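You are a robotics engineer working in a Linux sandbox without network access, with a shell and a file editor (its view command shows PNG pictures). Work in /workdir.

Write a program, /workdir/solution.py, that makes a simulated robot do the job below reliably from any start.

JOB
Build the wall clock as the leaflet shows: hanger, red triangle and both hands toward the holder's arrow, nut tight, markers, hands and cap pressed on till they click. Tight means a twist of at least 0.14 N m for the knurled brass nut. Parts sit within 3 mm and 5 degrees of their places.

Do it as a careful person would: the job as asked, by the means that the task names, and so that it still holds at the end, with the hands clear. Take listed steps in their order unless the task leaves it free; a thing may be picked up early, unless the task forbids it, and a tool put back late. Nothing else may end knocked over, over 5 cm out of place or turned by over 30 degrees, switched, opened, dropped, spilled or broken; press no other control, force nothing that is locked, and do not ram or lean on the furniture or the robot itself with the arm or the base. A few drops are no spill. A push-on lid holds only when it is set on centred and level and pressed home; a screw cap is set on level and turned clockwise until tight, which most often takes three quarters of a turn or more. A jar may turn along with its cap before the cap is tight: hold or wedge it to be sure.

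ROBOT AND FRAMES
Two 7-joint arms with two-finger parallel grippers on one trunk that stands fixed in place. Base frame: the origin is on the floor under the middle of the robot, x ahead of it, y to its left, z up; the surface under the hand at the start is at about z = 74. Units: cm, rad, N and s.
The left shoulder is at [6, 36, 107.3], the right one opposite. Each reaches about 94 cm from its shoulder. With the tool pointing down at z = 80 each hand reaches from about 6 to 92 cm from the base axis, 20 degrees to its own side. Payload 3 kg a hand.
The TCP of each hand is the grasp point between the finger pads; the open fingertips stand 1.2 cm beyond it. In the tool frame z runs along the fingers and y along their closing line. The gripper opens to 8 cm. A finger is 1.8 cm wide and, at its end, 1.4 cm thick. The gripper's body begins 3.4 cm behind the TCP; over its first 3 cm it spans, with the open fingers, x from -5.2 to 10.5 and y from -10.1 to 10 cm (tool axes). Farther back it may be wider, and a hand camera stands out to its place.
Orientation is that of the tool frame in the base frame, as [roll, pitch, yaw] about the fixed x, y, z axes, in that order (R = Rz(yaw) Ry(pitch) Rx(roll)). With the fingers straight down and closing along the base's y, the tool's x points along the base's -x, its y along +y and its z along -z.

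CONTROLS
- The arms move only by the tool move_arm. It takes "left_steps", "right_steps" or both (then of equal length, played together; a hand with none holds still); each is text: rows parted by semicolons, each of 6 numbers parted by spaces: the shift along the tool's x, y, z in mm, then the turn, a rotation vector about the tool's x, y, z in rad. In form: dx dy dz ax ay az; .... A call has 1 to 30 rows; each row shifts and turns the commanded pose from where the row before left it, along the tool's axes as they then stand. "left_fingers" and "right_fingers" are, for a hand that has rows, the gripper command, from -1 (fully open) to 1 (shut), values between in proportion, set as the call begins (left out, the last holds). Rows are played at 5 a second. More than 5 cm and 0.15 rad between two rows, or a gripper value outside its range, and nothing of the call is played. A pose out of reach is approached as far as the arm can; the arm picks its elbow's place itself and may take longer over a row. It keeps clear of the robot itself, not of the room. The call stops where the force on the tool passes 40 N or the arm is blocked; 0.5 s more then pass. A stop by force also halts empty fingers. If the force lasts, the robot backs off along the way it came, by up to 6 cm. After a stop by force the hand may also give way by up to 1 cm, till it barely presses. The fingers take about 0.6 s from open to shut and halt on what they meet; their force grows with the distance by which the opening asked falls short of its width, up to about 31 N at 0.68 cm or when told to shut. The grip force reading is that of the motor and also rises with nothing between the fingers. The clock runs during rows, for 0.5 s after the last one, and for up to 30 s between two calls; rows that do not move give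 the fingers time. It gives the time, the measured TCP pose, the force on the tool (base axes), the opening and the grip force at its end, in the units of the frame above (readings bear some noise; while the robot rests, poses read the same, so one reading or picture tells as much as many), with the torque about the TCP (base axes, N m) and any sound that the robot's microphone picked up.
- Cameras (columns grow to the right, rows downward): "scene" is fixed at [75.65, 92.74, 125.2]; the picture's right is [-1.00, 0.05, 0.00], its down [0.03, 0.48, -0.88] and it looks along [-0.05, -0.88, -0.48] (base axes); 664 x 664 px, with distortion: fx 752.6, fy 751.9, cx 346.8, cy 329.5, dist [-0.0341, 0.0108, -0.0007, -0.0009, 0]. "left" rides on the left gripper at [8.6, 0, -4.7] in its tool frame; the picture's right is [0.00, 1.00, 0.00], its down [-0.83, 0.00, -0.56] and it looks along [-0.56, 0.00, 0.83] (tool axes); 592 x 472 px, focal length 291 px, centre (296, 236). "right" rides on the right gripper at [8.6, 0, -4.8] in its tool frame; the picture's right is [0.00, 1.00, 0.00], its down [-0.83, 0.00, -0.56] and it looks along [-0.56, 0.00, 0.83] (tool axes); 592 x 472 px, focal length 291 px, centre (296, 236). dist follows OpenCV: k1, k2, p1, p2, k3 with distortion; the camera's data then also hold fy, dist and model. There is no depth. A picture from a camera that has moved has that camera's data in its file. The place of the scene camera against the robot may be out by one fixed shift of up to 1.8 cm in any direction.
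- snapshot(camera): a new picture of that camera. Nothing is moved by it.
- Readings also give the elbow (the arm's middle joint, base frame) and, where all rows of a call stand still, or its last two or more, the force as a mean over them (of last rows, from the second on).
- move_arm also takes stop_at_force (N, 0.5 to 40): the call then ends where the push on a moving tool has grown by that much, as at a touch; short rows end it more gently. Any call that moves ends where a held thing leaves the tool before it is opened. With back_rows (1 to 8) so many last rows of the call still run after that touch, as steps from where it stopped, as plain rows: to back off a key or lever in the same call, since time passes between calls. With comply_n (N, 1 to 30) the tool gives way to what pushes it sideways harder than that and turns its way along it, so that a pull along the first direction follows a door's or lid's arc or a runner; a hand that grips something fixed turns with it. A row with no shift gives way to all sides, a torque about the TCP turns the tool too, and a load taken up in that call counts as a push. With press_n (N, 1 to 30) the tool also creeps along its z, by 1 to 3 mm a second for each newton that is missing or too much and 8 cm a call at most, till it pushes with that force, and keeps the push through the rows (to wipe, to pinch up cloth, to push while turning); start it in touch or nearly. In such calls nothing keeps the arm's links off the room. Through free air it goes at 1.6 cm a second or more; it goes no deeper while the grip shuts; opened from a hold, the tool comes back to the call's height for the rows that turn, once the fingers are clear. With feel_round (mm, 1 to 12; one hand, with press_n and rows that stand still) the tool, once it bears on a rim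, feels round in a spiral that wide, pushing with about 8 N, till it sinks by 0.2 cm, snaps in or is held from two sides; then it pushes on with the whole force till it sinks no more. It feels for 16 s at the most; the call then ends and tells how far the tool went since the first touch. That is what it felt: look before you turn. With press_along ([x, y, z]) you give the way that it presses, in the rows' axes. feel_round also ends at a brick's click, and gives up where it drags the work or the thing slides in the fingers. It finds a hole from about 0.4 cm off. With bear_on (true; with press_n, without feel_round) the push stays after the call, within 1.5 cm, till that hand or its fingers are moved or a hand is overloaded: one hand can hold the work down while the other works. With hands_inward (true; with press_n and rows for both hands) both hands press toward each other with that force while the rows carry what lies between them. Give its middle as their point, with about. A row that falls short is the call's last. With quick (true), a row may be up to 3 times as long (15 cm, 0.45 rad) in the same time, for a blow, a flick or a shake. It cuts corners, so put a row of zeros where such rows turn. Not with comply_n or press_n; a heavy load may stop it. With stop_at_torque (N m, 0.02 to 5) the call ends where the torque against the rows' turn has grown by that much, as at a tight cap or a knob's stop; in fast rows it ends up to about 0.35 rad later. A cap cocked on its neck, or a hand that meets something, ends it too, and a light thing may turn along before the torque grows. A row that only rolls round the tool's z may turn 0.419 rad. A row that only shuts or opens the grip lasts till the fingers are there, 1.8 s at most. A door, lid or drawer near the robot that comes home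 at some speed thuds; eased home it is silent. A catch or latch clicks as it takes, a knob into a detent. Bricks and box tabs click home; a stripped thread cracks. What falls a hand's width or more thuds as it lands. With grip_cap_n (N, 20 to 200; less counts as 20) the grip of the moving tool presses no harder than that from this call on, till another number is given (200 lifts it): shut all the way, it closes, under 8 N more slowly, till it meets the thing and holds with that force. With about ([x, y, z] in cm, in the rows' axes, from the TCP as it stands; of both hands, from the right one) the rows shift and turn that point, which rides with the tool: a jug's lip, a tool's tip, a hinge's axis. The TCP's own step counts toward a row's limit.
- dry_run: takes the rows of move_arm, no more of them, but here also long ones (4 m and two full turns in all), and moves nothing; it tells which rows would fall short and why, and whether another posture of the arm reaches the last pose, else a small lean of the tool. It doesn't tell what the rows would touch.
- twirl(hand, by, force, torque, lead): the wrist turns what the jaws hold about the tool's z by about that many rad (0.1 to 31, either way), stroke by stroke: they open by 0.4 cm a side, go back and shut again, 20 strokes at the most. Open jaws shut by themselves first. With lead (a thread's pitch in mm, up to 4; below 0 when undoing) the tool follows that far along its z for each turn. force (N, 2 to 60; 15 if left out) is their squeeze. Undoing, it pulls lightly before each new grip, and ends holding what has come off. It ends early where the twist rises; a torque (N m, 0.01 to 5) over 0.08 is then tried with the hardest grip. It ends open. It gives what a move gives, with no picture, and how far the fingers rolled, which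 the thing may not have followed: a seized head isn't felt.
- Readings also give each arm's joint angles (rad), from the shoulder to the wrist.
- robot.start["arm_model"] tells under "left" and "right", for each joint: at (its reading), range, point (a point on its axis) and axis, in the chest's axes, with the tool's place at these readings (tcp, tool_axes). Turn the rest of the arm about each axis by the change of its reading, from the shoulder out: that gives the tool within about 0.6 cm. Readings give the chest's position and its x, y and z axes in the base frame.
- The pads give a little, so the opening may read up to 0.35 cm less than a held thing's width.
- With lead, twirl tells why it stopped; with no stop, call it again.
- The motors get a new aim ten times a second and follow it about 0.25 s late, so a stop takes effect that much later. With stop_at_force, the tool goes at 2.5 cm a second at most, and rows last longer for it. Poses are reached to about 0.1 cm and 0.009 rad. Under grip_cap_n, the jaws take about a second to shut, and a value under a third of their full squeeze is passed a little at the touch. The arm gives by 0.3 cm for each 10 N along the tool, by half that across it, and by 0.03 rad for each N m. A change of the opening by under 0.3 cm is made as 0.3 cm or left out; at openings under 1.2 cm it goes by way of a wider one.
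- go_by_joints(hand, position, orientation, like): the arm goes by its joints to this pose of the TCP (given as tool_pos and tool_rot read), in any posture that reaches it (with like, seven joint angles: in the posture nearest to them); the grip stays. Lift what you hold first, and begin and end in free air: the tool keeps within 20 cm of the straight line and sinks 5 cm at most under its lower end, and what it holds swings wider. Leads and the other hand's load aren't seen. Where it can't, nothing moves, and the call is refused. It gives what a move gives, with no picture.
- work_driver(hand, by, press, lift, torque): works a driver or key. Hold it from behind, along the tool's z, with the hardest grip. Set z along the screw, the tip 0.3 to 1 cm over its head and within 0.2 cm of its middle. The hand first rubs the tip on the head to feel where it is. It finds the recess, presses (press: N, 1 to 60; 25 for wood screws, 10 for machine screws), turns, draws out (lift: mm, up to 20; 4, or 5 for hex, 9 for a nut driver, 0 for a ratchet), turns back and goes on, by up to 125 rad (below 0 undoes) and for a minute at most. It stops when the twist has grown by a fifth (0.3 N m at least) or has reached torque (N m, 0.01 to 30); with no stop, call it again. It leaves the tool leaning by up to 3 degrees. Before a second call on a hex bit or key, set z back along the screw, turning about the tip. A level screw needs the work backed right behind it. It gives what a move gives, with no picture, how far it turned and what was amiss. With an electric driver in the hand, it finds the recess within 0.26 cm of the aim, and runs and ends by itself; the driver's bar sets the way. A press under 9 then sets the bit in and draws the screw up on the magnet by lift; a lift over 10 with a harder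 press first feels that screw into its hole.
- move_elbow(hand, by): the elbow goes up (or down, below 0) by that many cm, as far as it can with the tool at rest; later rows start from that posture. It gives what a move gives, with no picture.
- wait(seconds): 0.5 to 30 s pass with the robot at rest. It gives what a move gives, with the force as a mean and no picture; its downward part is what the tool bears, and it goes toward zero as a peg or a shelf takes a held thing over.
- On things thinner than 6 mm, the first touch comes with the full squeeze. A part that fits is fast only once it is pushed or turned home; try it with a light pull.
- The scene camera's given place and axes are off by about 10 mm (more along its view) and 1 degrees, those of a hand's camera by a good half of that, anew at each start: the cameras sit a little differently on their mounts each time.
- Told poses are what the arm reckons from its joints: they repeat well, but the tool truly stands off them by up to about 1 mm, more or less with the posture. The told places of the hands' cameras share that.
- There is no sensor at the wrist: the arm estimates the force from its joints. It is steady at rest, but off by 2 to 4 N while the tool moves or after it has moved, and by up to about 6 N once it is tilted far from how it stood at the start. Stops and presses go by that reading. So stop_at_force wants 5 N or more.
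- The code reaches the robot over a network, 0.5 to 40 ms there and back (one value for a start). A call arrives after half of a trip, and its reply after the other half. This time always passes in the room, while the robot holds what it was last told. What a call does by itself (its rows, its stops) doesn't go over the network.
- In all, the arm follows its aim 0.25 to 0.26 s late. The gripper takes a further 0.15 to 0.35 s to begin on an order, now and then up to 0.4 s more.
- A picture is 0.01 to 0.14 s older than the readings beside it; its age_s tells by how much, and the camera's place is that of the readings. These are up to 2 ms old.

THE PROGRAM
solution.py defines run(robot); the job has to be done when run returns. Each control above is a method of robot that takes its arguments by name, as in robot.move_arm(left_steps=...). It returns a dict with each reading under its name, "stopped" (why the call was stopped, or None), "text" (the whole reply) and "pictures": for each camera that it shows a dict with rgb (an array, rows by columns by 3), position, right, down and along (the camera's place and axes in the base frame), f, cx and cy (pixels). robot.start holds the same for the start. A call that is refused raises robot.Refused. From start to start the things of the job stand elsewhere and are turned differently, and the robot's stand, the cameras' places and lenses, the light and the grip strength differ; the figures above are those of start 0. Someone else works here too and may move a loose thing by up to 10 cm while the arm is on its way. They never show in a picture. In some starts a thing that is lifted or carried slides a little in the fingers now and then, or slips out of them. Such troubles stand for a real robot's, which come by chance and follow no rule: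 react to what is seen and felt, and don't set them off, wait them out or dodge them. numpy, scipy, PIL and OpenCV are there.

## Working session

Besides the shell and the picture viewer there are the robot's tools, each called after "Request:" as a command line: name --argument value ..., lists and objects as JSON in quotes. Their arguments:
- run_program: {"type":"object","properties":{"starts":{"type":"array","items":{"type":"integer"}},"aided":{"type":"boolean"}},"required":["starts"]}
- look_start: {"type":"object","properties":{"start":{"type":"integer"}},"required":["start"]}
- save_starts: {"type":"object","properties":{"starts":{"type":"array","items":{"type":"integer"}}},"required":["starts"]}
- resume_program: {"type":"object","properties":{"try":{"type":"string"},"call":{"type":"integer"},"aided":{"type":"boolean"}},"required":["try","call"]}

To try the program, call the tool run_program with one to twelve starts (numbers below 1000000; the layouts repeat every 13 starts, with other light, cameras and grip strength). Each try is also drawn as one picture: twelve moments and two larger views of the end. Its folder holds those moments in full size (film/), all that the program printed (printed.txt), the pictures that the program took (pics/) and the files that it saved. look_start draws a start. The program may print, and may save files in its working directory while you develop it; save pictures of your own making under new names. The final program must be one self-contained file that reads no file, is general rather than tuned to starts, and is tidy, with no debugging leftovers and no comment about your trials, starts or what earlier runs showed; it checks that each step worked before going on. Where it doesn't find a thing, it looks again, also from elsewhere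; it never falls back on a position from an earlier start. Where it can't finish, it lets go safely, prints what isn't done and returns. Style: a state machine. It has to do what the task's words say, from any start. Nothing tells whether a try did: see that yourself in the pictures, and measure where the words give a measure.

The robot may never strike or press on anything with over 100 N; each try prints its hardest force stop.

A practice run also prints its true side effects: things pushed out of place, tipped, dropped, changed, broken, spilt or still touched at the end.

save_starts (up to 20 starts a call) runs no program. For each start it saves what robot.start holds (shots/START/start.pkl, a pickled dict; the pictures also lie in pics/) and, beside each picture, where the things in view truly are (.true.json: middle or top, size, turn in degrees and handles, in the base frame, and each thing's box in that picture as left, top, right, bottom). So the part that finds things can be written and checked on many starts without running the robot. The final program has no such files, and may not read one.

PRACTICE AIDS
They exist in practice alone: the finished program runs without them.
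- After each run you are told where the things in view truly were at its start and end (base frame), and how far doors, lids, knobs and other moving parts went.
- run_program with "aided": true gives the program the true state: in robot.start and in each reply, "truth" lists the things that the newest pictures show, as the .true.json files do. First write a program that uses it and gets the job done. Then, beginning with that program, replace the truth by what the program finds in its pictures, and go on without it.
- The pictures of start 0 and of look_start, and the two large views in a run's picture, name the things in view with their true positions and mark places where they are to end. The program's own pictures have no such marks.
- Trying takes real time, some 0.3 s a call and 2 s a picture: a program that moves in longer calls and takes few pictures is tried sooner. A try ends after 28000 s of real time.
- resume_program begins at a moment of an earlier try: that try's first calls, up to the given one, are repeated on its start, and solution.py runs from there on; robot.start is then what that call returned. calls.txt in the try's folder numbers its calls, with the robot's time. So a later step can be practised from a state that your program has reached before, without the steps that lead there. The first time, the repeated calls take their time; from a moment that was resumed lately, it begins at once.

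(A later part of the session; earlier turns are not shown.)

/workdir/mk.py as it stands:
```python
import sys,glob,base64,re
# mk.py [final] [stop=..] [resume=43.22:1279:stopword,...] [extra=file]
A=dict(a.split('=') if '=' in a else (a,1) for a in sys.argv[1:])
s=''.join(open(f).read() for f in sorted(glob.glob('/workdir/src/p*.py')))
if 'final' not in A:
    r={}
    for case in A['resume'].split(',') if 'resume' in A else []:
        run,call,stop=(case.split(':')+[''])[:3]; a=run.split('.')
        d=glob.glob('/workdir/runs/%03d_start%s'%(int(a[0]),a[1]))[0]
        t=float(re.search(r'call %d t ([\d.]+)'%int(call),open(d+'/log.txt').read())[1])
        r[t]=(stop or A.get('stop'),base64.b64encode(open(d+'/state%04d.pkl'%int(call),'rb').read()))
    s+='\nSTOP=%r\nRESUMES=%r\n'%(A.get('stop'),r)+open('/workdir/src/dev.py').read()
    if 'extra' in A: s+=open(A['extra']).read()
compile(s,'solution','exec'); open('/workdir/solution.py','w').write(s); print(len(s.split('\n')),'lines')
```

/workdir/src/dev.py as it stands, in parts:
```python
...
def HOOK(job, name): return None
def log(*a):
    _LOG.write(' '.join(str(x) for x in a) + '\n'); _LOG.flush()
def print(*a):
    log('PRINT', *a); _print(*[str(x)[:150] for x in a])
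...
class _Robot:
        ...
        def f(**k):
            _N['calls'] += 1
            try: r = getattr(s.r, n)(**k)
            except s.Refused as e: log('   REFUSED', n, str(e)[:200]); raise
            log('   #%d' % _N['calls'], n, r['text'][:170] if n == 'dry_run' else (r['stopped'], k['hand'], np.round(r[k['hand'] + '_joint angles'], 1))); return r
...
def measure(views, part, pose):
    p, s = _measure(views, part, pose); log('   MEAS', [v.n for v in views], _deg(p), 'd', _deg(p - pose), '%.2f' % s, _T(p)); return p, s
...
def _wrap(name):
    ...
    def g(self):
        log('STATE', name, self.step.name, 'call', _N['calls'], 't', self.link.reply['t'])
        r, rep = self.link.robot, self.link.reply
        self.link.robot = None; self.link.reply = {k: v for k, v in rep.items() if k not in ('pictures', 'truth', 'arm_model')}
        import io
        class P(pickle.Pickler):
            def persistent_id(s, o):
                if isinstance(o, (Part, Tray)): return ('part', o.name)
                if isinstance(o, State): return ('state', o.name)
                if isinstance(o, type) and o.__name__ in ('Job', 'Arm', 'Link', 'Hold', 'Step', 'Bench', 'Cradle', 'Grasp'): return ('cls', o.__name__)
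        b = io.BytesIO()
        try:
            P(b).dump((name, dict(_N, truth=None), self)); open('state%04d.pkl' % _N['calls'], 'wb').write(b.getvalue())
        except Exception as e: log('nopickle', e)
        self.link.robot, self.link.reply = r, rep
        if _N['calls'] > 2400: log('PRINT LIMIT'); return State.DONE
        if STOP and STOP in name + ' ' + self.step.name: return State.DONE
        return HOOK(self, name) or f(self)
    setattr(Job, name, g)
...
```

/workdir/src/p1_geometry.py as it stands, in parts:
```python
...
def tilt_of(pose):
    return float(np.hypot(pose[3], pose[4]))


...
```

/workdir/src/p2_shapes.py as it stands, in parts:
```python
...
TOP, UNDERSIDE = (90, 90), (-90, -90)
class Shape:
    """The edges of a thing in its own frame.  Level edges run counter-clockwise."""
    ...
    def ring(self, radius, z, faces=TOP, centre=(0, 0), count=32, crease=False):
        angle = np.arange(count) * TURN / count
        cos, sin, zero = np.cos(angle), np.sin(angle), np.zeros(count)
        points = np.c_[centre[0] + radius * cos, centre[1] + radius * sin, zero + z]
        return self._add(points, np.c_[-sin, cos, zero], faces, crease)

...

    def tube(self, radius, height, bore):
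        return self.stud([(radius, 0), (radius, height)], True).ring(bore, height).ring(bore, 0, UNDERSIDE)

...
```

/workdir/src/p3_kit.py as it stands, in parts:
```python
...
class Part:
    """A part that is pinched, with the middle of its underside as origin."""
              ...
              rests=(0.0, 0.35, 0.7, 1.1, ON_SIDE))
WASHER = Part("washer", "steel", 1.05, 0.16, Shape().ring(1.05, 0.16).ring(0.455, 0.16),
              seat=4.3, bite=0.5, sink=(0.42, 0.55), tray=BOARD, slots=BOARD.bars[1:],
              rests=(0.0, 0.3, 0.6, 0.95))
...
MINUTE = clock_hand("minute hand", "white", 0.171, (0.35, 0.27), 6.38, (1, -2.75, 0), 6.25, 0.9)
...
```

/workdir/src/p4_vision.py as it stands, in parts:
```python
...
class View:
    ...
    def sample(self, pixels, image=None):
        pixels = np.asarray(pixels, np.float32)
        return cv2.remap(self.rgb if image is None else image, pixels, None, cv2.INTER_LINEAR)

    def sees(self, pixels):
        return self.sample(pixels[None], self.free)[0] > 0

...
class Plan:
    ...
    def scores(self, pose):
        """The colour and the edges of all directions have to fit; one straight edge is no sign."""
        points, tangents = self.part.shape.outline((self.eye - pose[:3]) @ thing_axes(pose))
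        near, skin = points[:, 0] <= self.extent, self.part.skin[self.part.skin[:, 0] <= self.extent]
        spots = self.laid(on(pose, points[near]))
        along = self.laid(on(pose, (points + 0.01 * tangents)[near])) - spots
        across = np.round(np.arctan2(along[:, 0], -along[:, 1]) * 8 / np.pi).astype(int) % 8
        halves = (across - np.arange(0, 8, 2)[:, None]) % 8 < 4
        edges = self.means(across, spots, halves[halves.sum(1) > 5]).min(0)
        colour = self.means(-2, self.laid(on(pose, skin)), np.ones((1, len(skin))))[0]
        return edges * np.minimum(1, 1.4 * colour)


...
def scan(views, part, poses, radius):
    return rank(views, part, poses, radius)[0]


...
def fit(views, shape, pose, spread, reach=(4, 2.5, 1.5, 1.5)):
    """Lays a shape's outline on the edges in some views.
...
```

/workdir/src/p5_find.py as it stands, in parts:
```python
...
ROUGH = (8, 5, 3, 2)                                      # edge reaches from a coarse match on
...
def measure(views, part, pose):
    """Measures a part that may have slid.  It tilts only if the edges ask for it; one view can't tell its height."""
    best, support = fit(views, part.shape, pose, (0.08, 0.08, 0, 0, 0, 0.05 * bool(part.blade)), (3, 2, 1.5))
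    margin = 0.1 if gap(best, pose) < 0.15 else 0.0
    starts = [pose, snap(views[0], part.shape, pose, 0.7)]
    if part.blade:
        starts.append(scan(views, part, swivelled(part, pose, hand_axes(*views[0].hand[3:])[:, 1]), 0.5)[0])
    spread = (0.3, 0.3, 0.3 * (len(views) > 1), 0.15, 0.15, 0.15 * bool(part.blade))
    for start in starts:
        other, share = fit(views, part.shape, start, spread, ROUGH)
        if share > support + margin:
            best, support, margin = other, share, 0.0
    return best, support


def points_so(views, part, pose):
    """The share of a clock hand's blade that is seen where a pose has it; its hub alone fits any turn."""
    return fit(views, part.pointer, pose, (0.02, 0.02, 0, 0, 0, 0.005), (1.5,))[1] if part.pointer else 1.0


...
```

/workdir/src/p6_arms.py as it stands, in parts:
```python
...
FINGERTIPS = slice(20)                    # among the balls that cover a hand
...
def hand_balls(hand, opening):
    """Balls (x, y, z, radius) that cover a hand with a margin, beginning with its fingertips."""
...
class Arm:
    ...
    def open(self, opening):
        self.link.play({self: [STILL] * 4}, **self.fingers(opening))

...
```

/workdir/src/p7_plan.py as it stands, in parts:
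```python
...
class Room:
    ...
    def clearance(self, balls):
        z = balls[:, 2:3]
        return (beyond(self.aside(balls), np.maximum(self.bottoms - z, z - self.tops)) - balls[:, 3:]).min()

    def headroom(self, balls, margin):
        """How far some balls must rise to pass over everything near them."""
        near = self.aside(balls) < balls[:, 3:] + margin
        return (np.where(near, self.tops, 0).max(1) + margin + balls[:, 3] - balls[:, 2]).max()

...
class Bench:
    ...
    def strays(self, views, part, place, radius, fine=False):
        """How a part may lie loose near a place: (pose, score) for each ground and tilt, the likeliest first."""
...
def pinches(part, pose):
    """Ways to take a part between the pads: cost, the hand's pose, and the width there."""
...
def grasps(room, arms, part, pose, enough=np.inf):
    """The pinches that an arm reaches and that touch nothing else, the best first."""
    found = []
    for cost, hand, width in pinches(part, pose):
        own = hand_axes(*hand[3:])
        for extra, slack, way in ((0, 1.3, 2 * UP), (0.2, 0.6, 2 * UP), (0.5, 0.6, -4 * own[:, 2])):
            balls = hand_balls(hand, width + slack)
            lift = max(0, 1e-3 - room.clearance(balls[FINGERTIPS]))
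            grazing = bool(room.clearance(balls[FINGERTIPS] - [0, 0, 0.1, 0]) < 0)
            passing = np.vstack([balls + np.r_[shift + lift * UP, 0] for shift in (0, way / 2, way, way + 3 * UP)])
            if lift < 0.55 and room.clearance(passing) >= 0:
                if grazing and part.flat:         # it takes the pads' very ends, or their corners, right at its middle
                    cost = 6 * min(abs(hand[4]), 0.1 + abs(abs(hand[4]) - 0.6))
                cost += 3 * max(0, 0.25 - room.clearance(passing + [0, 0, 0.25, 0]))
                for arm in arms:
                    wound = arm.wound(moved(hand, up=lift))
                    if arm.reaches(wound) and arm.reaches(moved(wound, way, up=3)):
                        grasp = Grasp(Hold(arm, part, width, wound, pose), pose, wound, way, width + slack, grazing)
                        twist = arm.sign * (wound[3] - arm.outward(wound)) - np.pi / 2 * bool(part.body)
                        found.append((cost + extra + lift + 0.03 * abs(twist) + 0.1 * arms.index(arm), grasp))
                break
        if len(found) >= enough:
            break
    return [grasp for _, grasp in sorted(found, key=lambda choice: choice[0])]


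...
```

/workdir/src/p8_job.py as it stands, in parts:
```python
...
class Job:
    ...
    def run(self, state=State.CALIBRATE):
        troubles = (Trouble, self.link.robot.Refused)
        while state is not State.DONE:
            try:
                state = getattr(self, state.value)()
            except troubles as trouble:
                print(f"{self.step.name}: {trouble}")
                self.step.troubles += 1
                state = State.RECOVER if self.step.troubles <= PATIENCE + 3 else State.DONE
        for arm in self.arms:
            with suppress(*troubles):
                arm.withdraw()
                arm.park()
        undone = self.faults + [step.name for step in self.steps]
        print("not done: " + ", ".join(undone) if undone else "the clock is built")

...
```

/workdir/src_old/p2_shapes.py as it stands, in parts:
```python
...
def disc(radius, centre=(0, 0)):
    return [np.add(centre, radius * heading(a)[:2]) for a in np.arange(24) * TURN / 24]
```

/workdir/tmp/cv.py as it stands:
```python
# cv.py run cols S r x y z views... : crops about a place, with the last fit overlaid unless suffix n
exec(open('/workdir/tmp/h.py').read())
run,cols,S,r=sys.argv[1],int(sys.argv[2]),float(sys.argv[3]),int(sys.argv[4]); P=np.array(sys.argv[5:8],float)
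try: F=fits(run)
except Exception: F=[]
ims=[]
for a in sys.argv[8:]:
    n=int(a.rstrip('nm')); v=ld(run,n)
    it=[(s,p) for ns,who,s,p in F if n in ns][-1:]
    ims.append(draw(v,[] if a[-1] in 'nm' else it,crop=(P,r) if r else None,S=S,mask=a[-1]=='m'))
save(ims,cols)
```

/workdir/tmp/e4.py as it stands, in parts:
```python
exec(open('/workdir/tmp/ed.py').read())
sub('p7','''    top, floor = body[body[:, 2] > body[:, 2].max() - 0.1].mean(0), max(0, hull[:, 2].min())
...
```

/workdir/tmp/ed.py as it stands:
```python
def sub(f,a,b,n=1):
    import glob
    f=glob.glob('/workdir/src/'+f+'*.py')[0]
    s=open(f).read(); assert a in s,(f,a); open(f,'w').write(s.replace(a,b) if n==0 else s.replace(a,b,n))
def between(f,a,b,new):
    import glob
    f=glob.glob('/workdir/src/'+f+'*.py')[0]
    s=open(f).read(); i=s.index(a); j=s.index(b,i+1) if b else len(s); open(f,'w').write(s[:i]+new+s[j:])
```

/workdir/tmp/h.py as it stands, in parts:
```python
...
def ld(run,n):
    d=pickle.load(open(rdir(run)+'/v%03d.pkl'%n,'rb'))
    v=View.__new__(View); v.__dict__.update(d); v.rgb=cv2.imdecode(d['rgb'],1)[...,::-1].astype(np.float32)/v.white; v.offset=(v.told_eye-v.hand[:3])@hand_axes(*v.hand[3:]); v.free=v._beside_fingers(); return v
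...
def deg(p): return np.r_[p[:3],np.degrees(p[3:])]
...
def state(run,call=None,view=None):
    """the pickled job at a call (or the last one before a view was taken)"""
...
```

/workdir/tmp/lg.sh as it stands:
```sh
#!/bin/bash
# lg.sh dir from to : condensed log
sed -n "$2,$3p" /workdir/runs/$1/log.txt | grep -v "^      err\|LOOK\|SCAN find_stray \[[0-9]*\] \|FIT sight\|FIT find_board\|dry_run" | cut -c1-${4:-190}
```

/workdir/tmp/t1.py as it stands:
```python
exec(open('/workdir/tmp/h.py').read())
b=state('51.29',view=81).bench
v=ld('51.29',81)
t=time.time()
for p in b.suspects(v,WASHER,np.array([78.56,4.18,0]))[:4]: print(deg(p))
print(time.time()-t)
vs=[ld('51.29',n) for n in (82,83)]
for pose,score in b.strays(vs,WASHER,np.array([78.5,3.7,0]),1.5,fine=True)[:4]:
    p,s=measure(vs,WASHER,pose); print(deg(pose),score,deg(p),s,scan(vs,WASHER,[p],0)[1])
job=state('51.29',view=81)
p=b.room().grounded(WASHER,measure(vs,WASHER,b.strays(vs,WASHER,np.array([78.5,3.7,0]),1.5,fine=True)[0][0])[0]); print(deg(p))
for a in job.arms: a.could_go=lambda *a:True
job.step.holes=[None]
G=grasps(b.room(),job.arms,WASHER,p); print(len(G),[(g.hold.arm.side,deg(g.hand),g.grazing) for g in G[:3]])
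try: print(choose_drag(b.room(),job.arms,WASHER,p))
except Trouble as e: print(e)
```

```bash
cd /workdir; grep "STATE\|MOVED\|PRINT\|GRASP\|find_on_seat" runs/054_start28/log.txt | cut -c1-150;  tmp/lg.sh 053_start29 1 400 150 | grep -v "SCAN\|points_so" | head -70
```

```text
STATE find_part hour hand call 1191 t 2128.4
   MOVED clock movement [74.3, 15.0, 78.3] -90.0 0
   MOVED red rubber spacer [73.0, 14.9, 77.1] -66.0 0
   MOVED blue resin dial [73.0, 14.9, 77.8] -92.0 0
   MOVED steel washer [73.0, 15.0, 78.4] -93.0 0
   MOVED knurled brass nut [73.1, 15.0, 78.9] -36.0 0
   MOVED large gold marker [72.8, 7.1, 78.5] 171.0 0
   MOVED large gold marker [80.8, 14.7, 78.5] -75.0 0
   MOVED large gold marker [65.2, 15.2, 78.5] -75.0 0
   MOVED large gold marker [73.3, 22.7, 78.5] -70.0 0
   MOVED small white marker [68.9, 8.3, 78.5] 114.0 0
   MOVED small white marker [69.3, 21.8, 78.5] 155.0 0
   MOVED small white marker [79.6, 10.8, 78.5] -64.0 0
   MOVED small white marker [66.4, 19.1, 78.5] -63.0 0
   MOVED small white marker [79.9, 18.6, 78.5] -73.0 0
   MOVED small white marker [77.1, 21.6, 78.5] -57.0 0
   MOVED small white marker [76.7, 8.1, 78.5] -72.0 0
STATE tip_part hour hand call 1202 t 2158.1
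STATE find_part hour hand call 1208 t 2178.3
   GRASP left [ 73.54  12.9    5.92 101.34  20.05  -0.  ] lean after 0.35 w 1.4 2.7 [0. 0. 2.] cpu 1.0
STATE pick_part hour hand call 1221 t 2218.3
STATE carry_part hour hand call 1228 t 2235.1
STATE lay_down hour hand call 1228 t 2235.1
STATE find_part hour hand call 1233 t 2246.0
   GRASP left [81.12 36.02  1.52 39.35 20.05 -0.  ] lean after 0.35 w 1.4 2.7 [0. 0. 2.] cpu 1.0
STATE pick_part hour hand call 1240 t 2260.2
STATE carry_part hour hand call 1247 t 2273.6
STATE fit_part hour hand call 1253 t 2281.3
STATE check_part hour hand call 1266 t 2297.1
   SCAN find_on_seat [312] [73.08 15.1   5.62  0.    0.   -2.88] 0.58 T nut [73.1, 15.1, 78.9] -36.0 0
   FIT find_on_seat [312] [73.08 15.05  5.59  0.8   2.65 -2.69] d [-0.   -0.05 -0.02  0.8   2.65  0.19] 0.92 T nut [73.1, 15.1, 78.9] -36.0 0
STATE find_part minute hand call 1267 t 2297.1
PRINT not done: minute hand, cap, last inspection
STATE find_part washer call 219 t 380.6
   #220 r 12 [61.37 -9.9  35.11] F [-1.3 -0.4 -0.7] tz -0.17 op 8.01 0.1 right=-1.0 Q [-0.7 -0.   1.1  2.2 -0.5  0.4 -2.3]
   MOVED clock movement [74.2, 15.0, 78.3] -90.0 0
   MOVED red rubber spacer [73.0, 14.9, 77.1] -21.0 180
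   MOVED blue resin dial [72.9, 15.0, 77.8] -91.0 0
   MOVED steel washer [78.5, 3.7, 74.6] 62.0 145
   MOVED knurled brass nut [83.9, -12.5, 75.2] -93.0 0
   MOVED large gold marker [65.1, -1.4, 75.6] -102.0 0
   MOVED large gold marker [64.2, -5.5, 75.6] -102.0 0
   MOVED large gold marker [69.4, -2.3, 75.6] -102.0 0
   MOVED large gold marker [68.5, -6.4, 75.6] -102.0 0
   MOVED small white marker [63.4, -9.6, 75.6] -102.0 0
   MOVED small white marker [62.5, -13.7, 75.6] -102.0 0
   MOVED small white marker [61.6, -17.8, 75.6] -102.0 0
   MOVED small white marker [60.8, -21.9, 75.6] -102.0 0
   MOVED small white marker [67.7, -10.5, 75.6] -102.0 0
   MOVED small white marker [66.8, -14.6, 75.6] -102.0 0
   MOVED small white marker [65.9, -18.7, 75.6] -102.0 0
   #222 go_by_joints (None, 'right', array([-0.6,  0.3,  0. ,  2. , -0. ,  0.9, -3.1]))
   #223 r 5 [ 58.91 -65.95  23.96] F [-0.2  0.2 -1.5] tz -0.01 op 8.01 0.1
   #224 l 30 [68.25 23.34 19.13] F [-1.   0.3  0.9] tz -0.27 op 8.01 0.0 left=-1.0
   #225 l 14 [71.75  7.23 17.26] F [-2.2 -1.2 -0.5] tz 0.07 op 8.01 0.1 left=-1.0
   #227 l 7 [74.28  5.43  8.41] F [-1.6 -2.6  0.4] tz 0.11 op 8.01 0.1 left=-1.0
   #229 l 14 [78.58  3.56  9.74] F [-2.   1.5  0.2] tz -0.12 op 8.01 0.1 left=-1.0
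   MEAS [82, 83] [ 78.53   3.59   0.59 -34.38   0.    90.  ] d [-0.02 -0.01  0.    0.    0.    0.  ] 0.84 T washer [78.5, 3.7, 74.6] 62.0 145
   MEAS [82, 83] [ 78.53   3.59   0.58 -35.1    2.14  82.5 ] d [-0.07  0.01 -0.27 18.86 -4.96  0.  ] 0.77 T washer [78.5, 3.7, 74.6] 62.0 145
   MEAS [82, 83] [ 79.19   3.81   1.65 -52.58  14.09  75.  ] d [-0.03 -0.02  0.    0.    0.    0.  ] 0.46 T washer [78.5, 3.7, 74.6] 62.0 145
   MEAS [82, 83] [ 78.52   3.59   0.56 -30.57   1.48   0.  ] d [ -0.09  -0.18  -0.24 -30.57   1.48   0.  ] 0.75 T washer [78.5, 3.7, 74.6] 62.0 145
   GRASP none
STATE drag_part washer call 230 t 410.3
   #231 l 23 [58.97 66.03 24.06] F [-2.4 -0.3  0. ] tz -0.04 op 8.01 0.0
   #233 r 24 [78.71  3.06  3.98] F [ 0.2 -1.6  0.8] tz -0.04 op 0.0 21.6 right=1.0 grip_cap_n=20
   #234 r 18 [78.78  3.09  2.63] F [-0.7 -0.8  1.1] tz -0.04 op 0.0 21.4 stop_at_force=5 STOP stopped in row 16 (right hand): the force on the tool ch
   #235 r 3 [78.79  3.09  2.61] F [-0.2 -0.9  2.9] tz -0.04 op 0.0 21.7
   #236 r 10 [80.44  2.03  2.49] F [-0.7 -0.7 -0.5] tz -0.1 op 0.0 21.4 stop_at_force=15
   #237 r 4 [80.42  2.02  6.54] F [-0.7  1.  -1.3] tz -0.21 op 0.0 22.0
   #238 r 4 [80.43  2.02  6.55] F [-0.5  1.1 -1.2] tz -0.21 op 2.01 0.1 right=0.5
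STATE find_part washer call 238 t 445.1
   #239 r 15 [61.31 -9.96 35.12] F [-0.5 -1.2  0. ] tz -0.15 op 7.98 0.0 right=-1.0
   #241 go_by_joints (None, 'right', array([-0.5,  0.3,  0. ,  2. , -0. ,  0.9, -3.1]))
   #242 r 5 [ 58.9  -66.03  23.94] F [-1.2 -0.3 -0.4] tz 0.17 op 7.98 0.1
   #243 l 20 [73.5   5.71 17.18] F [-3.1 -1.6  2.5] tz 0.04 op 8.01 0.1 left=-1.0
   #245 l 7 [74.76  5.34  8.19] F [-1.2 -0.9 -0.6] tz 0.07 op 8.01 0.1 left=-1.0
   #247 l 14 [78.62  3.87  9.5 ] F [-1.4 -1.   0.5] tz 0.06 op 8.01 0.1 left=-1.0
   MEAS [86, 87] [ 78.9    3.57   0.59 -34.08   4.49  82.5 ] d [0.01 0.01 0.   0.   0.   0.  ] 0.84 T washer [78.9, 3.6, 74.6] 70.0 149
   MEAS [86, 87] [ 78.89   3.57   0.53 -28.94   1.64  67.5 ] d [  0.07   0.05   0.21 -13.06  -4.94   0.  ] 0.87 T washer [78.9, 3.6, 74.6] 70.0 149
   MEAS [86, 87] [ 78.9    3.57   0.54 -31.91   2.43  67.5 ] d [ -0.1   -0.04  -0.31  18.38 -18.4    0.  ] 0.85 T washer [78.9, 3.6, 74.6] 70.0 149
   MEAS [86, 87] [ 78.89   3.57   0.53 -27.43   1.03   0.  ] d [ -0.06  -0.1   -0.27 -27.43   1.03   0.  ] 0.89 T washer [78.9, 3.6, 74.6] 70.0 149
   GRASP none
STATE drag_part washer call 248 t 471.2
PRINT washer: the washer can't be reached
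STATE recover washer call 248 t 471.2
   #249 l 7 [78.56  3.89 17.02] F [-2.6  0.2 -1.1] tz -0.02 op 8.01 0.0
STATE find_part washer call 249 t 490.2
   #250 l 21 [59.11 66.01 23.61] F [-1.2 -0.2 -0.5] tz 0.07 op 8.01 0.0
   #251 r 19 [61.31 -9.92 35.09] F [-0.3 -1.9  0.3] tz -0.12 op 7.98 0.1 right=-1.0
   #253 go_by_joints (None, 'right', array([-0.6,  0.3,  0.1,  2. , -0. ,  0.9, -3.1]))
   #254 r 5 [ 58.87 -66.01  23.74] F [-0.5 -0.1 -1.3] tz 0.01 op 7.98 0.2
   #255 l 20 [71.93  6.6  17.28] F [-2.1 -0.5 -0.9] tz 0.01 op 8.01 0.0 left=-1.0
   #257 l 7 [74.63  5.39  8.26] F [-3.5 -0.8 -0.2] tz 0.13 op 8.01 0.1 left=-1.0
   #259 l 13 [78.56  3.77  9.56] F [-2.4  1.   1.1] tz 0.07 op 8.01 0.2 left=-1.0
   MEAS [90, 91] [ 78.91   3.56   0.59 -34.08   4.49  82.5 ] d [0. 0. 0. 0. 0. 0.] 0.84 T washer [78.9, 3.6, 74.6] 70.0 149
   MEAS [90, 91] [ 78.9    3.56   0.55 -29.02   1.44  67.5 ] d [  0.06   0.04   0.24 -13.14  -5.14   0.  ] 0.83 T washer [78.9, 3.6, 74.6] 70.0 149
   MEAS [90, 91] [ 78.9    3.56   0.55 -27.1    0.98   0.  ] d [ -0.07  -0.11  -0.25 -27.1    0.98   0.  ] 0.86 T washer [78.9, 3.6, 74.6] 70.0 149
   MEAS [90, 91] [ 78.9    3.56   0.56 -32.42   2.19  75.  ] d [ -0.05  -0.04  -0.29  20.15 -11.9    0.  ] 0.81 T washer [78.9, 3.6, 74.6] 70.0 149
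   #261 l 14 [82.66 -4.52  8.41] F [-1.7 -0.9 -1.1] tz 0.08 op 8.01 0.0 left=-1.0
   #263 l 14 [75.25 -0.44  9.74] F [-3.9  1.1  0.6] tz 0.06 op 8.01 0.1 left=-1.0
Traceback (most recent call last):
  File "solution.py", line 2392, in run
    job.link.robot = r; job.run(State(name))
```

```bash
cd /workdir; cat > tmp/e5.py <<'E'
exec(open('/workdir/tmp/ed.py').read())
sub('p3','''WASHER = Part("washer", "steel", 1.05, 0.16, Shape().ring(1.05, 0.16).ring(0.455, 0.16),''','''WASHER = Part("washer", "steel", 1.05, 0.16, Shape().disc(1.05, 0.16).disc(0.455, 0.16),''')
sub('p2','''    def tube(self''','''    def disc(self, radius, height):
        return self.ring(radius, height).ring(radius, 0, UNDERSIDE)

    def tube(self''')
sub('p2','''True).ring(bore, height).ring(bore, 0, UNDERSIDE)''','''True).disc(bore, height)''')
sub('p4','''halves[halves.sum(1) > 5]).min(0)''','''halves[halves.sum(1) > 5]).min(0, initial=len(points) > 10)''')
sub('p5','''    best, support = fit(views, part.shape, pose, (0.08, 0.08, 0, 0, 0, 0.05 * bool(part.blade)), (3, 2, 1.5))
''','''    rise, turn = 0.3 * (len(views) > 1), 0.15 * bool(part.blade)
    best, support = fit(views, part.shape, pose, (0.08, 0.08, rise / 3, 0, 0, turn / 3), (3, 2, 1.5))
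''')
sub('p5','''    spread = (0.3, 0.3, 0.3 * (len(views) > 1), 0.15, 0.15, 0.15 * bool(part.blade))
''','')
sub('p5','''fit(views, part.shape, start, spread, ROUGH)''','''fit(views, part.shape, start, (0.3, 0.3, rise, 0.15, 0.15, turn), ROUGH)''')
sub('p7','''            if lift < 0.55 and room''','''            if lift < 0.55 + 0.5 * part.flat * np.sin(tilt_of(pose)) and room''')
sub('p8','''        troubles = (Trouble, self.link.robot.Refused)
''','''        troubles = (Trouble, self.link.robot.Refused, ValueError, cv2.error)      # the last two from a useless picture
''')
sub('dev','''        return HOOK(self, name) or f(self)''','''        try: return HOOK(self, name) or f(self)
        except (ValueError, cv2.error): log('PRINT Error', traceback.format_exc()); raise''')
E
python tmp/e5.py; cat > tmp/t2.py <<'E'
exec(open('/workdir/tmp/h.py').read())
def ex(run,ns,part,place):
    b=state(run,view=ns[0]).bench; vs=[ld(run,n) for n in ns]; print(run,ns)
    for pose,score in b.strays(vs,part,np.array(place,float),1.5,fine=True)[:4]:
        if score>0.25:
            p,s=measure(vs,part,pose); sc=scan(vs,part,[p],0)[1]; ps=points_so(vs,part,p); print('  ',deg(p),'%.2f | %.2f %.2f %.2f = %.2f'%(score,s,sc,ps,s+sc+ps/2))
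if __name__=='__main__':
  ex('52.31',(412,413),MINUTE,(69,-39.1,0))
  ex('52.31',(417,418),MINUTE,(70.1,-45.3,0))
  ex('51.31',(388,389),MINUTE,(73,-41.8,0))
E
python tmp/t2.py; python tmp/t1.py | tail -3;  python tmp/cv.py 52.31 2 4 70 71 -39.1 0.3 412n 413n
```

```text
52.31 (412, 413)
   [ 69.021 -39.141   0.182   0.      0.     -6.035] 0.66 | 0.96 0.89 0.97 = 2.34
   [  69.018  -39.129    0.941  -23.611 -178.387  171.388] 0.64 | 0.81 0.70 0.56 = 1.79
   [ 69.064 -38.689   0.598  89.23  -11.747  -5.593] 0.37 | 0.50 0.39 0.61 = 1.19
52.31 (417, 418)
   [ 70.109 -45.283   1.019 111.498 134.029 -36.437] 0.58 | 0.89 0.81 0.78 = 2.09
   [ 70.108 -45.285   0.235   0.      0.    136.689] 0.54 | 0.97 0.86 0.97 = 2.32
   [ 69.748 -45.622   0.796 -63.64   63.64  134.028] 0.43 | 0.67 0.49 0.83 = 1.58
51.31 (388, 389)
   [ 72.936 -41.858   0.199   0.      0.    140.22 ] 0.72 | 0.98 0.86 0.99 = 2.33
   [ 72.948 -41.844   0.939 113.592 139.557 -39.28 ] 0.62 | 0.88 0.72 0.62 = 1.92
   [ 73.232 -41.47    0.556  71.402 -54.789 139.708] 0.39 | 0.55 0.40 0.61 = 1.26
[ 78.553   3.603   0.593 -34.083  -4.487  97.5  ]
0 []
(<__main__.Arm object at 0x7fd8ddae4e90>, array([78.859,  3.012,  2.585,  0.492,  0.3  ,  0.   ]), array([ 1.732, -1.   ,  0.   ]))
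```

View /workdir/tmp/a.png

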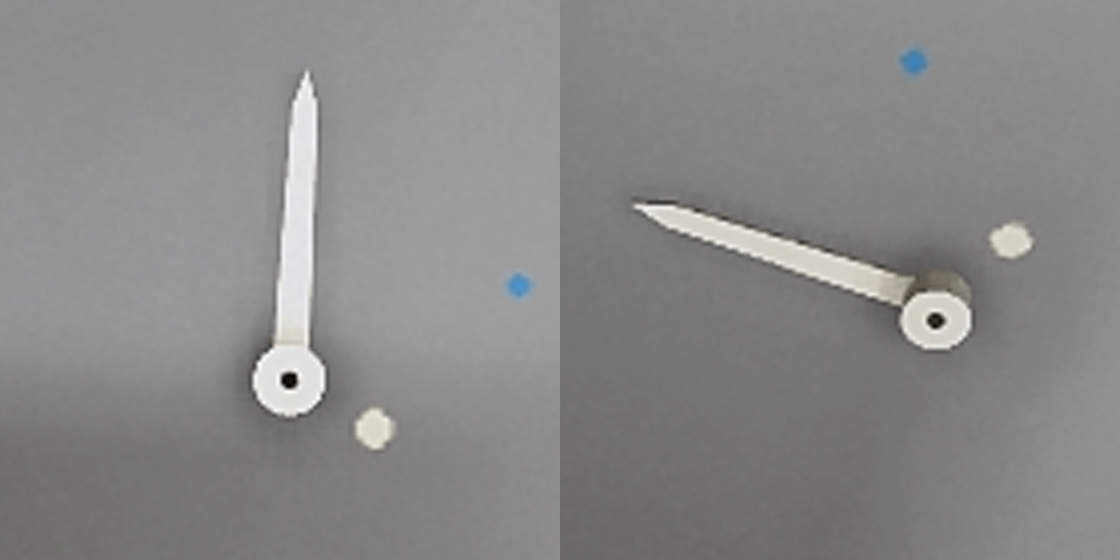

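```bash
cd /workdir; python - <<'E'
exec(open('/workdir/tmp/ed.py').read())
sub('p7','0.55 + 0.5 * part.flat','0.55 + 0.8 * part.flat')
E
python tmp/t1.py | tail -2;  python mk.py "resume=51.29:219:nut"
```

```text
0 []
(<__main__.Arm object at 0x7f91c29e0e90>, array([78.859,  3.012,  2.585,  0.492,  0.3  ,  0.   ]), array([ 1.732, -1.   ,  0.   ]))
2401 lines
```

Request:
resume_program --try "051_start29" --call 219 --aided true

```text
start 29: the program ran to its end; ended at 2748 s after 1065 calls; force stops 0; side effects: none; picture: runs/055_start29/film.png
truly, at the start (base frame, cm): clock movement middle [81.7, 41.7, 77.4], turned -7.0 degrees; red rubber spacer middle [84.6, -0.6, 75.8], turned -93.0 degrees; blue resin dial middle [61.0, 40.0, 80.5], turned -135.0 degrees; steel washer middle [84.2, -6.6, 75.7], turned -93.0 degrees; knurled brass nut middle [83.9, -12.6, 75.2], turned -93.0 degrees; large gold marker middle [65.1, -1.4, 75.6], turned -102.0 degrees; large gold marker middle [64.2, -5.5, 75.6], turned -102.0 degrees; large gold marker middle [69.4, -2.3, 75.6], turned -102.0 degrees; large gold marker middle [68.5, -6.4, 75.6], turned -102.0 degrees; small white marker middle [63.4, -9.6, 75.6], turned -102.0 degrees; small white marker middle [62.5, -13.7, 75.6], turned -102.0 degrees; small white marker middle [61.6, -17.8, 75.6], turned -102.0 degrees; small white marker middle [60.8, -21.9, 75.6], turned -102.0 degrees; small white marker middle [67.7, -10.5, 75.6], turned -102.0 degrees; small white marker middle [66.8, -14.6, 75.6], turned -102.0 degrees; small white marker middle [65.9, -18.7, 75.6], turned -102.0 degrees
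truly, at the end (base frame, cm): clock movement middle [74.2, 15.0, 78.3], turned -90.0 degrees; blue resin dial middle [72.9, 15.0, 77.8], turned -91.0 degrees; knurled brass nut middle [84.0, -12.8, 75.2], turned -93.0 degrees; large gold marker middle [65.1, -1.4, 75.6], turned -102.0 degrees; large gold marker middle [64.2, -5.5, 75.6], turned -102.0 degrees; large gold marker middle [69.4, -2.3, 75.6], turned -102.0 degrees; large gold marker middle [68.5, -6.4, 75.6], turned -102.0 degrees; small white marker middle [63.4, -9.6, 75.6], turned -102.0 degrees; small white marker middle [62.5, -13.7, 75.6], turned -102.0 degrees; small white marker middle [61.6, -17.8, 75.6], turned -102.0 degrees; small white marker middle [60.8, -21.9, 75.6], turned -102.0 degrees; small white marker middle [67.7, -10.5, 75.6], turned -102.0 degrees; small white marker middle [66.8, -14.6, 75.6], turned -102.0 degrees; small white marker middle [65.9, -18.7, 75.6], turned -102.0 degrees; small white marker middle [65.1, -22.9, 75.6], turned -102.0 degrees; short hour hand middle [79.2, -1.4, 75.2], turned 177.0 degrees
(4.12.0) /io/opencv/modules/imgproc/src/imgwarp.cpp:1703: error: (-215:Assertion failed) !_map1.empty() in function 'remap'

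washer: OpenCV(4.12.0) /io/opencv/modules/imgproc/src/imgwarp.cpp:1703: error: (-215:Assertion failed) !_map1.empty() in function 'remap'

washer: OpenCV(4.12.0) /io/opencv/modules/imgproc/src/imgwarp.cpp:1703: error: (-215:Assertion failed) !_map1.empty() in function 'remap'

washer: OpenCV(4.12.0) /io/opencv/modules/imgproc/src/imgwarp.cpp:1703: error: (-215:Assertion failed) !_map1.empty() in function 'remap'

washer: OpenCV(4.12.0) /io/opencv/modules/imgproc/src/imgwarp.cpp:1703: error: (-215:Assertion failed) !_map1.empty() in function 'remap'

washer: OpenCV(4.12.0) /io/opencv/modules/imgproc/src/imgwarp.cpp:1703: error: (-215:Assertion failed) !_map1.empty() in function 'remap'

washer: OpenCV(4.12.0) /io/opencv/modules/imgproc/src/imgwarp.cpp:1703: error: (-215:Assertion failed) !_map1.empty() in function 'remap'

washer: OpenCV(4.12.0) /io/opencv/modules/imgproc/src/imgwarp.cpp:1703: error: (-215:Assertion failed) !_map1.empty() in function 'remap'

washer: OpenCV(4.12.0) /io/opencv/modules/imgproc/src/imgwarp.cpp:1703: error: (-215:Assertion failed) !_map1.empty() in function 'remap'

washer: OpenCV(4.12.0) /io/opencv/modules/imgproc/src/imgwarp.cpp:1703: error: (-215:Assertion failed) !_map1.empty() in function 'remap'

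washer: OpenCV(4.12.0) /io/opencv/modules/imgproc/src/imgwarp.cpp:1703: error: (-215:Assertion failed) !_map1.empty() in function 'remap'

washer: OpenCV(4.12.0) /io/opencv/modules/imgproc/src/imgwarp.cpp:1703: error: (-215:Assertion failed) !_map1.empty() in function 'remap'

washer: OpenCV(4.12.0) /io/opencv/modules/imgproc/src/imgwarp.cpp:1703: error: (-215:Assertion failed) !_map1.empty() in function 'remap'

washer: OpenCV(4.12.0) /io/opencv/modules/imgproc/src/imgwarp.cpp:1703: error: (-215:Assertion failed) !_map1.empty() in function 'remap'

washer: OpenCV(4.12.0) /io/opencv/modules/imgproc/src/imgwarp.cpp:1703: error: (-215:Assertion failed) !_map1.empty() in function 'remap'

washer: OpenCV(4.12.0) /io/opencv/modules/imgproc/src/imgwarp.cpp:1703: error: (-215:Assertion failed) !_map1.empty() in function 'remap'

washer: OpenCV(4.12.0) /io/opencv/modules/imgproc/src/imgwarp.cpp:1703: error: (-215:Assertion failed) !_map1.empty() in function 'remap'

not done: washer, nut, running the nut down, aligning the dial, tightening the nut, gold marker, gold marker, gold marker, gold marker, pressing the g
```

```bash
cd /workdir; grep -m1 -A14 "PRINT Error" runs/055_start29/log.txt | grep "File" | cut -c1-100; cat >> tmp/t1.py <<'E'
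room=b.room(); out=[]
for cost,hand,width in pinches(WASHER,p):
    balls=hand_balls(hand,width+0.6); lift=max(0,1e-3-room.clearance(balls[FINGERTIPS]))
    out.append((lift,room.clearance(balls+[0,0,lift,0]),cost,deg(hand)))
for o in sorted(out,key=lambda o:-o[1])[:6]: print(o)
E
python tmp/t1.py | tail -6
```

```text
  File "solution.py", line 2377, in g
  File "solution.py", line 1874, in find_part
  File "solution.py", line 1832, in search_stray
  File "solution.py", line 1825, in sightings
  File "solution.py", line 1825, in <genexpr>
  File "solution.py", line 1824, in <genexpr>
(np.float64(0.9881067829918431), np.float64(-0.08531228520365153), np.float64(1.4572564412223579), array([ 78.365,   3.3  ,   1.047,  89.605,  42.803, -18.98 ]))
(np.float64(1.0833621256914583), np.float64(-0.1086063399327521), np.float64(1.4746424733950354), array([ 78.323,   3.341,   1.06 ,  86.068,  39.513, -21.466]))
(np.float64(0.8247259436750299), np.float64(-0.11537226873405343), np.float64(0.8260982730767925), array([ 78.651,   3.466,   1.172, 103.491,  22.068,   6.073]))
(np.float64(0.8247259436750297), np.float64(-0.11537226873405365), np.float64(1.5260982730767925), array([ 78.651,   3.466,   1.172, -76.509, -22.068,  -6.073]))
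(np.float64(0.8399057822827686), np.float64(-0.11632921798204926), np.float64(1.1322804515768574), array([ 78.716,   3.38 ,   1.113, 104.187,  34.299,  10.189]))
(np.float64(0.8261104443814652), np.float64(-0.1173441639270762), np.float64(1.2184236683112386), array([ 78.592,   3.565,   1.207, -78.859,  -9.83 ,  -2.863]))
```

```bash
cd /workdir; python - <<'E'
exec(open('/workdir/tmp/ed.py').read())
sub('p7','''    def headroom(''','''    def dip(self, balls):
        """How far some balls that reach into the ground must rise to be clear of it."""
        lift = 0.0
        for _ in range(4):
            clearance = self.clearance(balls + [0, 0, lift, 0])
            if clearance >= 0 or lift > 1.4:
                break
            lift += 0.01 - clearance
        return lift

    def headroom(''')
sub('p7','max(0, 1e-3 - room.clearance(balls[FINGERTIPS]))','room.dip(balls[FINGERTIPS])',0)
sub('p4','''        return self.sample(pixels[None], self.free)[0] > 0''','''        return self.sample(pixels[None], self.free)[0] > 0 if len(pixels) else np.zeros(0, bool)''')
E
python tmp/t1.py | tail -8 | head -2;  python mk.py "resume=51.29:219:nut"
```

```text
6 [('left', array([78.518,  3.671,  2.168, 93.262, -2.187, -2.823]), True), ('left', array([78.539,  3.712,  2.186, 97.5  , -6.303,  0.   ]), True), ('left', array([78.516,  3.71 ,  2.129, 93.064, -6.193, -2.837]), True)]
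(<__main__.Arm object at 0x7f919fee0e90>, array([78.859,  3.012,  2.585,  0.492,  0.3  ,  0.   ]), array([ 1.732, -1.   ,  0.   ]))
2411 lines
```

Request:
resume_program --try "051_start29" --call 219 --aided true

```text
start 29: the program ran to its end; ended at 3675 s after 1500 calls; force stops 0; side effects: none; picture: runs/056_start29/film.png
truly, at the start (base frame, cm): clock movement middle [81.7, 41.7, 77.4], turned -7.0 degrees; red rubber spacer middle [84.6, -0.6, 75.8], turned -93.0 degrees; blue resin dial middle [61.0, 40.0, 80.5], turned -135.0 degrees; steel washer middle [84.2, -6.6, 75.7], turned -93.0 degrees; knurled brass nut middle [83.9, -12.6, 75.2], turned -93.0 degrees; large gold marker middle [65.1, -1.4, 75.6], turned -102.0 degrees; large gold marker middle [64.2, -5.5, 75.6], turned -102.0 degrees; large gold marker middle [69.4, -2.3, 75.6], turned -102.0 degrees; large gold marker middle [68.5, -6.4, 75.6], turned -102.0 degrees; small white marker middle [63.4, -9.6, 75.6], turned -102.0 degrees; small white marker middle [62.5, -13.7, 75.6], turned -102.0 degrees; small white marker middle [61.6, -17.8, 75.6], turned -102.0 degrees; small white marker middle [60.8, -21.9, 75.6], turned -102.0 degrees; small white marker middle [67.7, -10.5, 75.6], turned -102.0 degrees; small white marker middle [66.8, -14.6, 75.6], turned -102.0 degrees; small white marker middle [65.9, -18.7, 75.6], turned -102.0 degrees
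truly, at the end (base frame, cm): clock movement middle [74.1, 15.1, 78.3], turned -90.0 degrees; blue resin dial middle [72.9, 15.2, 77.8], turned -94.0 degrees; steel washer middle [78.9, 3.5, 74.1], turned 65.0 degrees; knurled brass nut middle [79.9, -8.0, 75.2], turned -114.0 degrees; large gold marker middle [65.1, -1.4, 75.6], turned -102.0 degrees; large gold marker middle [64.2, -5.5, 75.6], turned -102.0 degrees; large gold marker middle [69.4, -2.3, 75.6], turned -102.0 degrees; large gold marker middle [68.5, -6.4, 75.6], turned -102.0 degrees; small white marker middle [63.4, -9.6, 75.6], turned -102.0 degrees; small white marker middle [62.5, -13.7, 75.6], turned -102.0 degrees; small white marker middle [61.6, -17.8, 75.6], turned -102.0 degrees; small white marker middle [60.8, -21.9, 75.6], turned -102.0 degrees; small white marker middle [67.7, -10.5, 75.6], turned -102.0 degrees; small white marker middle [66.8, -14.6, 75.6], turned -102.0 degrees; small white marker middle [65.9, -18.7, 75.6], turned -102.0 degrees; small white marker middle [65.1, -22.9, 75.6], turned -102.0 degrees
washer: the washer is no longer where it was
washer: the washer is not in the fingers
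washer: the washer is not in the fingers
washer: the washer is not in the fingers
washer: the washer is no longer where it was
washer: the washer is no longer where it was
washer: the washer is no longer where it was
washer: the right arm fell short
washer: the washer is no longer where it was
washer: the washer can't be reached
washer: the washer is no longer where it was
washer: the washer is no longer where it was
washer: the washer is no longer where it was
washer: the washer is no longer where it was
washer: the washer is no longer where it was
washer: the washer is no longer where it was
washer: the washer is no longer where it was
washer: the washer is no longer where it was
not done: washer, nut, running the nut down, aligning the dial, tightening the nut, gold marker, gold marker, gold marker, gold marker, pressing the g
```

```bash
cd /workdir; grep "STATE\|MOVED steel\|MOVED knur\|MOVED short\|PRINT\|GRASP\|FIT pick\|grip_cap\|force=5" runs/056_start29/log.txt | cut -c1-160 | head -90
```

```text
STATE find_part washer call 219 t 380.6
   MOVED steel washer [78.5, 3.7, 74.6] 62.0 145
   MOVED knurled brass nut [83.9, -12.5, 75.2] -93.0 0
   GRASP right [  78.41    3.38    2.14 -102.51  -30.04    6.5 ] lean after -1.12 w 2.1 2.7 [0. 0. 2.] cpu 1.9
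STATE pick_part washer call 232 t 417.0
   FIT pick_part [84] [ 78.46   3.61   0.59 -34.08   4.49  82.5 ] d [-0.06  0.03  0.    0.    0.    0.  ] 0.59 T washer [78.5, 3.7, 74.6] 62.0 145
   FIT pick_part [84, 85] [ 78.97   3.87   0.62 -34.08   4.49  82.5 ] d [0.26 0.29 0.02 0.   0.   0.  ] 0.41 T washer [78.5, 3.7, 74.6] 62.0 145
PRINT washer: the washer is no longer where it was
STATE recover washer call 236 t 424.4
STATE find_part washer call 237 t 426.4
   GRASP right [  78.42    3.42    2.1  -103.02  -26.06    6.27] lean after -1.05 w 2.1 3.4000000000000004 [0. 0. 2.] cpu 1.9
STATE pick_part washer call 249 t 459.8
   FIT pick_part [90] [ 78.53   3.59   0.59 -34.08   4.49  82.5 ] d [0. 0. 0. 0. 0. 0.] 0.00 T washer [78.5, 3.7, 74.6] 62.0 145
   FIT pick_part [90, 91] [ 78.77   3.52   0.6  -34.08   4.49  82.5 ] d [-0.26  0.05  0.01  0.    0.    0.  ] 0.61 T washer [78.5, 3.7, 74.6] 62.0 145
   #255 r 8 [78.57  3.41  2.38] F [-0.3 -0.9 -0.3] tz -0.17 op 3.39 0.0 stop_at_force=5 STOP stopped in row 5 (right hand): the force on the tool changed by as 
   #257 r 8 [78.58  3.43  2.42] F [-1.   0.2  1.1] tz -0.24 op 0.0 27.2 grip_cap_n=200 right=1.0
PRINT washer: the washer is not in the fingers
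STATE recover washer call 257 t 474.5
STATE find_part washer call 258 t 476.4
   MOVED steel washer [79.1, 3.6, 74.6] 63.0 148
   GRASP right [  78.98    3.28    2.1  -281.97   34.02   -6.79] lean after 1.19 w 2.1 3.4000000000000004 [0. 0. 2.] cpu 1.9
STATE pick_part washer call 306 t 581.6
   FIT pick_part [114] [ 79.09   3.55   0.59 -34.08   4.49  82.5 ] d [-0.01  0.03 -0.    0.    0.    0.  ] 0.91 T washer [79.1, 3.6, 74.6] 63.0 148
   FIT pick_part [114, 115] [ 79.09   3.56   0.59 -34.08   4.49  82.5 ] d [ 0.    0.01 -0.    0.    0.    0.  ] 0.89 T washer [79.1, 3.6, 74.6] 63.0 148
   #313 r 8 [78.89  3.43  2.42] F [-0.7  1.9  0. ] tz -0.11 op 3.36 0.1 stop_at_force=5 STOP stopped in row 4 (right hand): the force on the tool changed by as 
   #315 r 8 [78.9   3.46  2.44] F [-0.5  0.8  1. ] tz -0.09 op 0.0 27.4 grip_cap_n=200 right=1.0
PRINT washer: the washer is not in the fingers
STATE recover washer call 315 t 600.2
STATE find_part washer call 316 t 602.1
STATE drag_part washer call 363 t 704.3
   #366 r 30 [ 73.96 -11.14  11.74] F [-1.8  1.6 -2.7] tz 0.04 op 0.0 24.8 right=1.0 grip_cap_n=20
   #367 r 11 [79.05  2.62  3.9 ] F [ 0.8  3.  -2.1] tz -0.11 op 0.0 23.8 right=1.0 grip_cap_n=20
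   #368 r 17 [79.01  2.72  2.44] F [0.3 2.2 0.3] tz -0.15 op 0.0 25.0 stop_at_force=5 STOP stopped in row 15 (right hand): the force on the tool changed by as m
STATE find_part washer call 372 t 742.2
   GRASP none
STATE drag_part washer call 401 t 808.1
   #403 l 13 [75.08  3.32  4.56] F [-4.2 -0.9  4.4] tz 0.05 op 0.03 0.1 left=1.0 grip_cap_n=20
   #404 l 20 [75.09  3.23  3.27] F [-2.4 -2.1  1.3] tz -0.01 op 0.03 0.0 stop_at_force=5 STOP stopped in row 15 (left hand): the force on the tool changed by as
STATE find_part washer call 409 t 827.7
   GRASP right [  78.84    3.27    2.11 -281.97   34.02   -6.79] lean after 1.19 w 2.1 3.4000000000000004 [0. 0. 2.] cpu 2.0
STATE pick_part washer call 458 t 937.9
   FIT pick_part [173] [ 78.91   3.57   0.59 -34.08   4.49  82.5 ] d [-0.05  0.07 -0.    0.    0.    0.  ] 0.88 T washer [78.9, 3.6, 74.6] 64.0 151
   FIT pick_part [173, 174] [ 78.92   3.58   0.59 -34.08   4.49  82.5 ] d [ 0.01  0.01 -0.    0.    0.    0.  ] 0.88 T washer [78.9, 3.6, 74.6] 64.0 151
   #465 r 8 [78.67  3.33  2.37] F [-1.1  1.3 -0.2] tz -0.21 op 3.45 0.0 stop_at_force=5 STOP stopped in row 3 (right hand): the force on the tool changed by as 
   #467 r 8 [78.71  3.34  2.37] F [-1.3  2.  -1.1] tz -0.29 op 0.0 24.0 grip_cap_n=200 right=1.0
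PRINT washer: the washer is not in the fingers
STATE recover washer call 467 t 958.2
STATE find_part washer call 468 t 960.1
   GRASP right [  52.97  -28.76    2.34 -159.97  -31.84   21.78] lean after 0.56 w 2.1 3.4000000000000004 [0. 0. 2.] cpu 1.7
STATE pick_part washer call 569 t 1172.2
   FIT pick_part [221] [ 53.28 -28.95   0.96   0.1  -67.16 180.  ] d [-0.09 -0.09 -0.01  0.    0.    0.  ] 0.11 
PRINT washer: the washer is no longer where it was
STATE recover washer call 571 t 1179.6
STATE find_part washer call 572 t 1181.5
   GRASP none
STATE drag_part washer call 642 t 1328.0
   #645 l 24 [86.23  1.73  4.92] F [-2.9 -0.5 -0.8] tz 0.08 op 0.0 27.4 left=1.0 grip_cap_n=20
   #646 l 19 [86.27  1.7   2.88] F [-3.9 -0.3  1. ] tz 0.31 op 0.0 27.3 stop_at_force=5
STATE find_part washer call 650 t 1362.5
   GRASP right [  60.12  -16.78    3.25 -182.27   -1.95   11.63] lean after 0.84 w 2.1 3.4000000000000004 [0. 0. 2.] cpu 1.9
STATE pick_part washer call 749 t 1571.9
   FIT pick_part [293] [ 60.13 -16.84   1.92 -10.82 -49.93 157.5 ] d [-0.08  0.07 -0.    0.    0.    0.  ] 0.25 
PRINT washer: the washer is no longer where it was
STATE recover washer call 751 t 1579.9
STATE find_part washer call 752 t 1581.9
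   GRASP right [  52.94  -15.98    2.12 -165.03  -32.25   15.7 ] lean after 0.49 w 2.1 3.4000000000000004 [0. 0. 2.] cpu 1.9
STATE pick_part washer call 770 t 1614.7
   FIT pick_part [300] [ 53.55 -16.01   0.45  -0.76 -62.14 172.5 ] d [0.22 0.04 0.01 0.   0.   0.  ] 0.17 
PRINT washer: the washer is no longer where it was
STATE recover washer call 772 t 1622.7
STATE find_part washer call 773 t 1624.7
PRINT washer: the right arm fell short
STATE recover washer call 774 t 1627.6
STATE find_part washer call 774 t 1627.6
   GRASP right [  53.13  -23.13    2.12 -164.58  -32.31   15.72] lean after 0.49 w 2.1 3.4000000000000004 [0. 0. 2.] cpu 1.9
STATE pick_part washer call 808 t 1697.7
   FIT pick_part [312] [ 53.44 -23.18   0.93  -0.28 -62.2  180.  ] d [-0.08  0.02  0.    0.    0.    0.  ] 0.20 
PRINT washer: the washer is no longer where it was
STATE recover washer call 810 t 1705.7
STATE find_part washer call 811 t 1707.6
   GRASP none
STATE drag_part washer call 886 t 1874.4
   #889 l 24 [85.75  1.37  4.75] F [-3.3 -1.1  0.4] tz 0.22 op 0.0 24.6 left=1.0 grip_cap_n=20
   #890 l 17 [85.77  1.4   2.89] F [-3.  -0.4  0.5] tz 0.12 op 0.0 25.5 stop_at_force=5
STATE find_part washer call 894 t 1907.6
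   MOVED knurled brass nut [83.7, -13.2, 75.2] -92.0 0
   GRASP none
STATE drag_part washer call 1121 t 2376.6
PRINT washer: the washer can't be reached
STATE recover washer call 1121 t 2376.6
```

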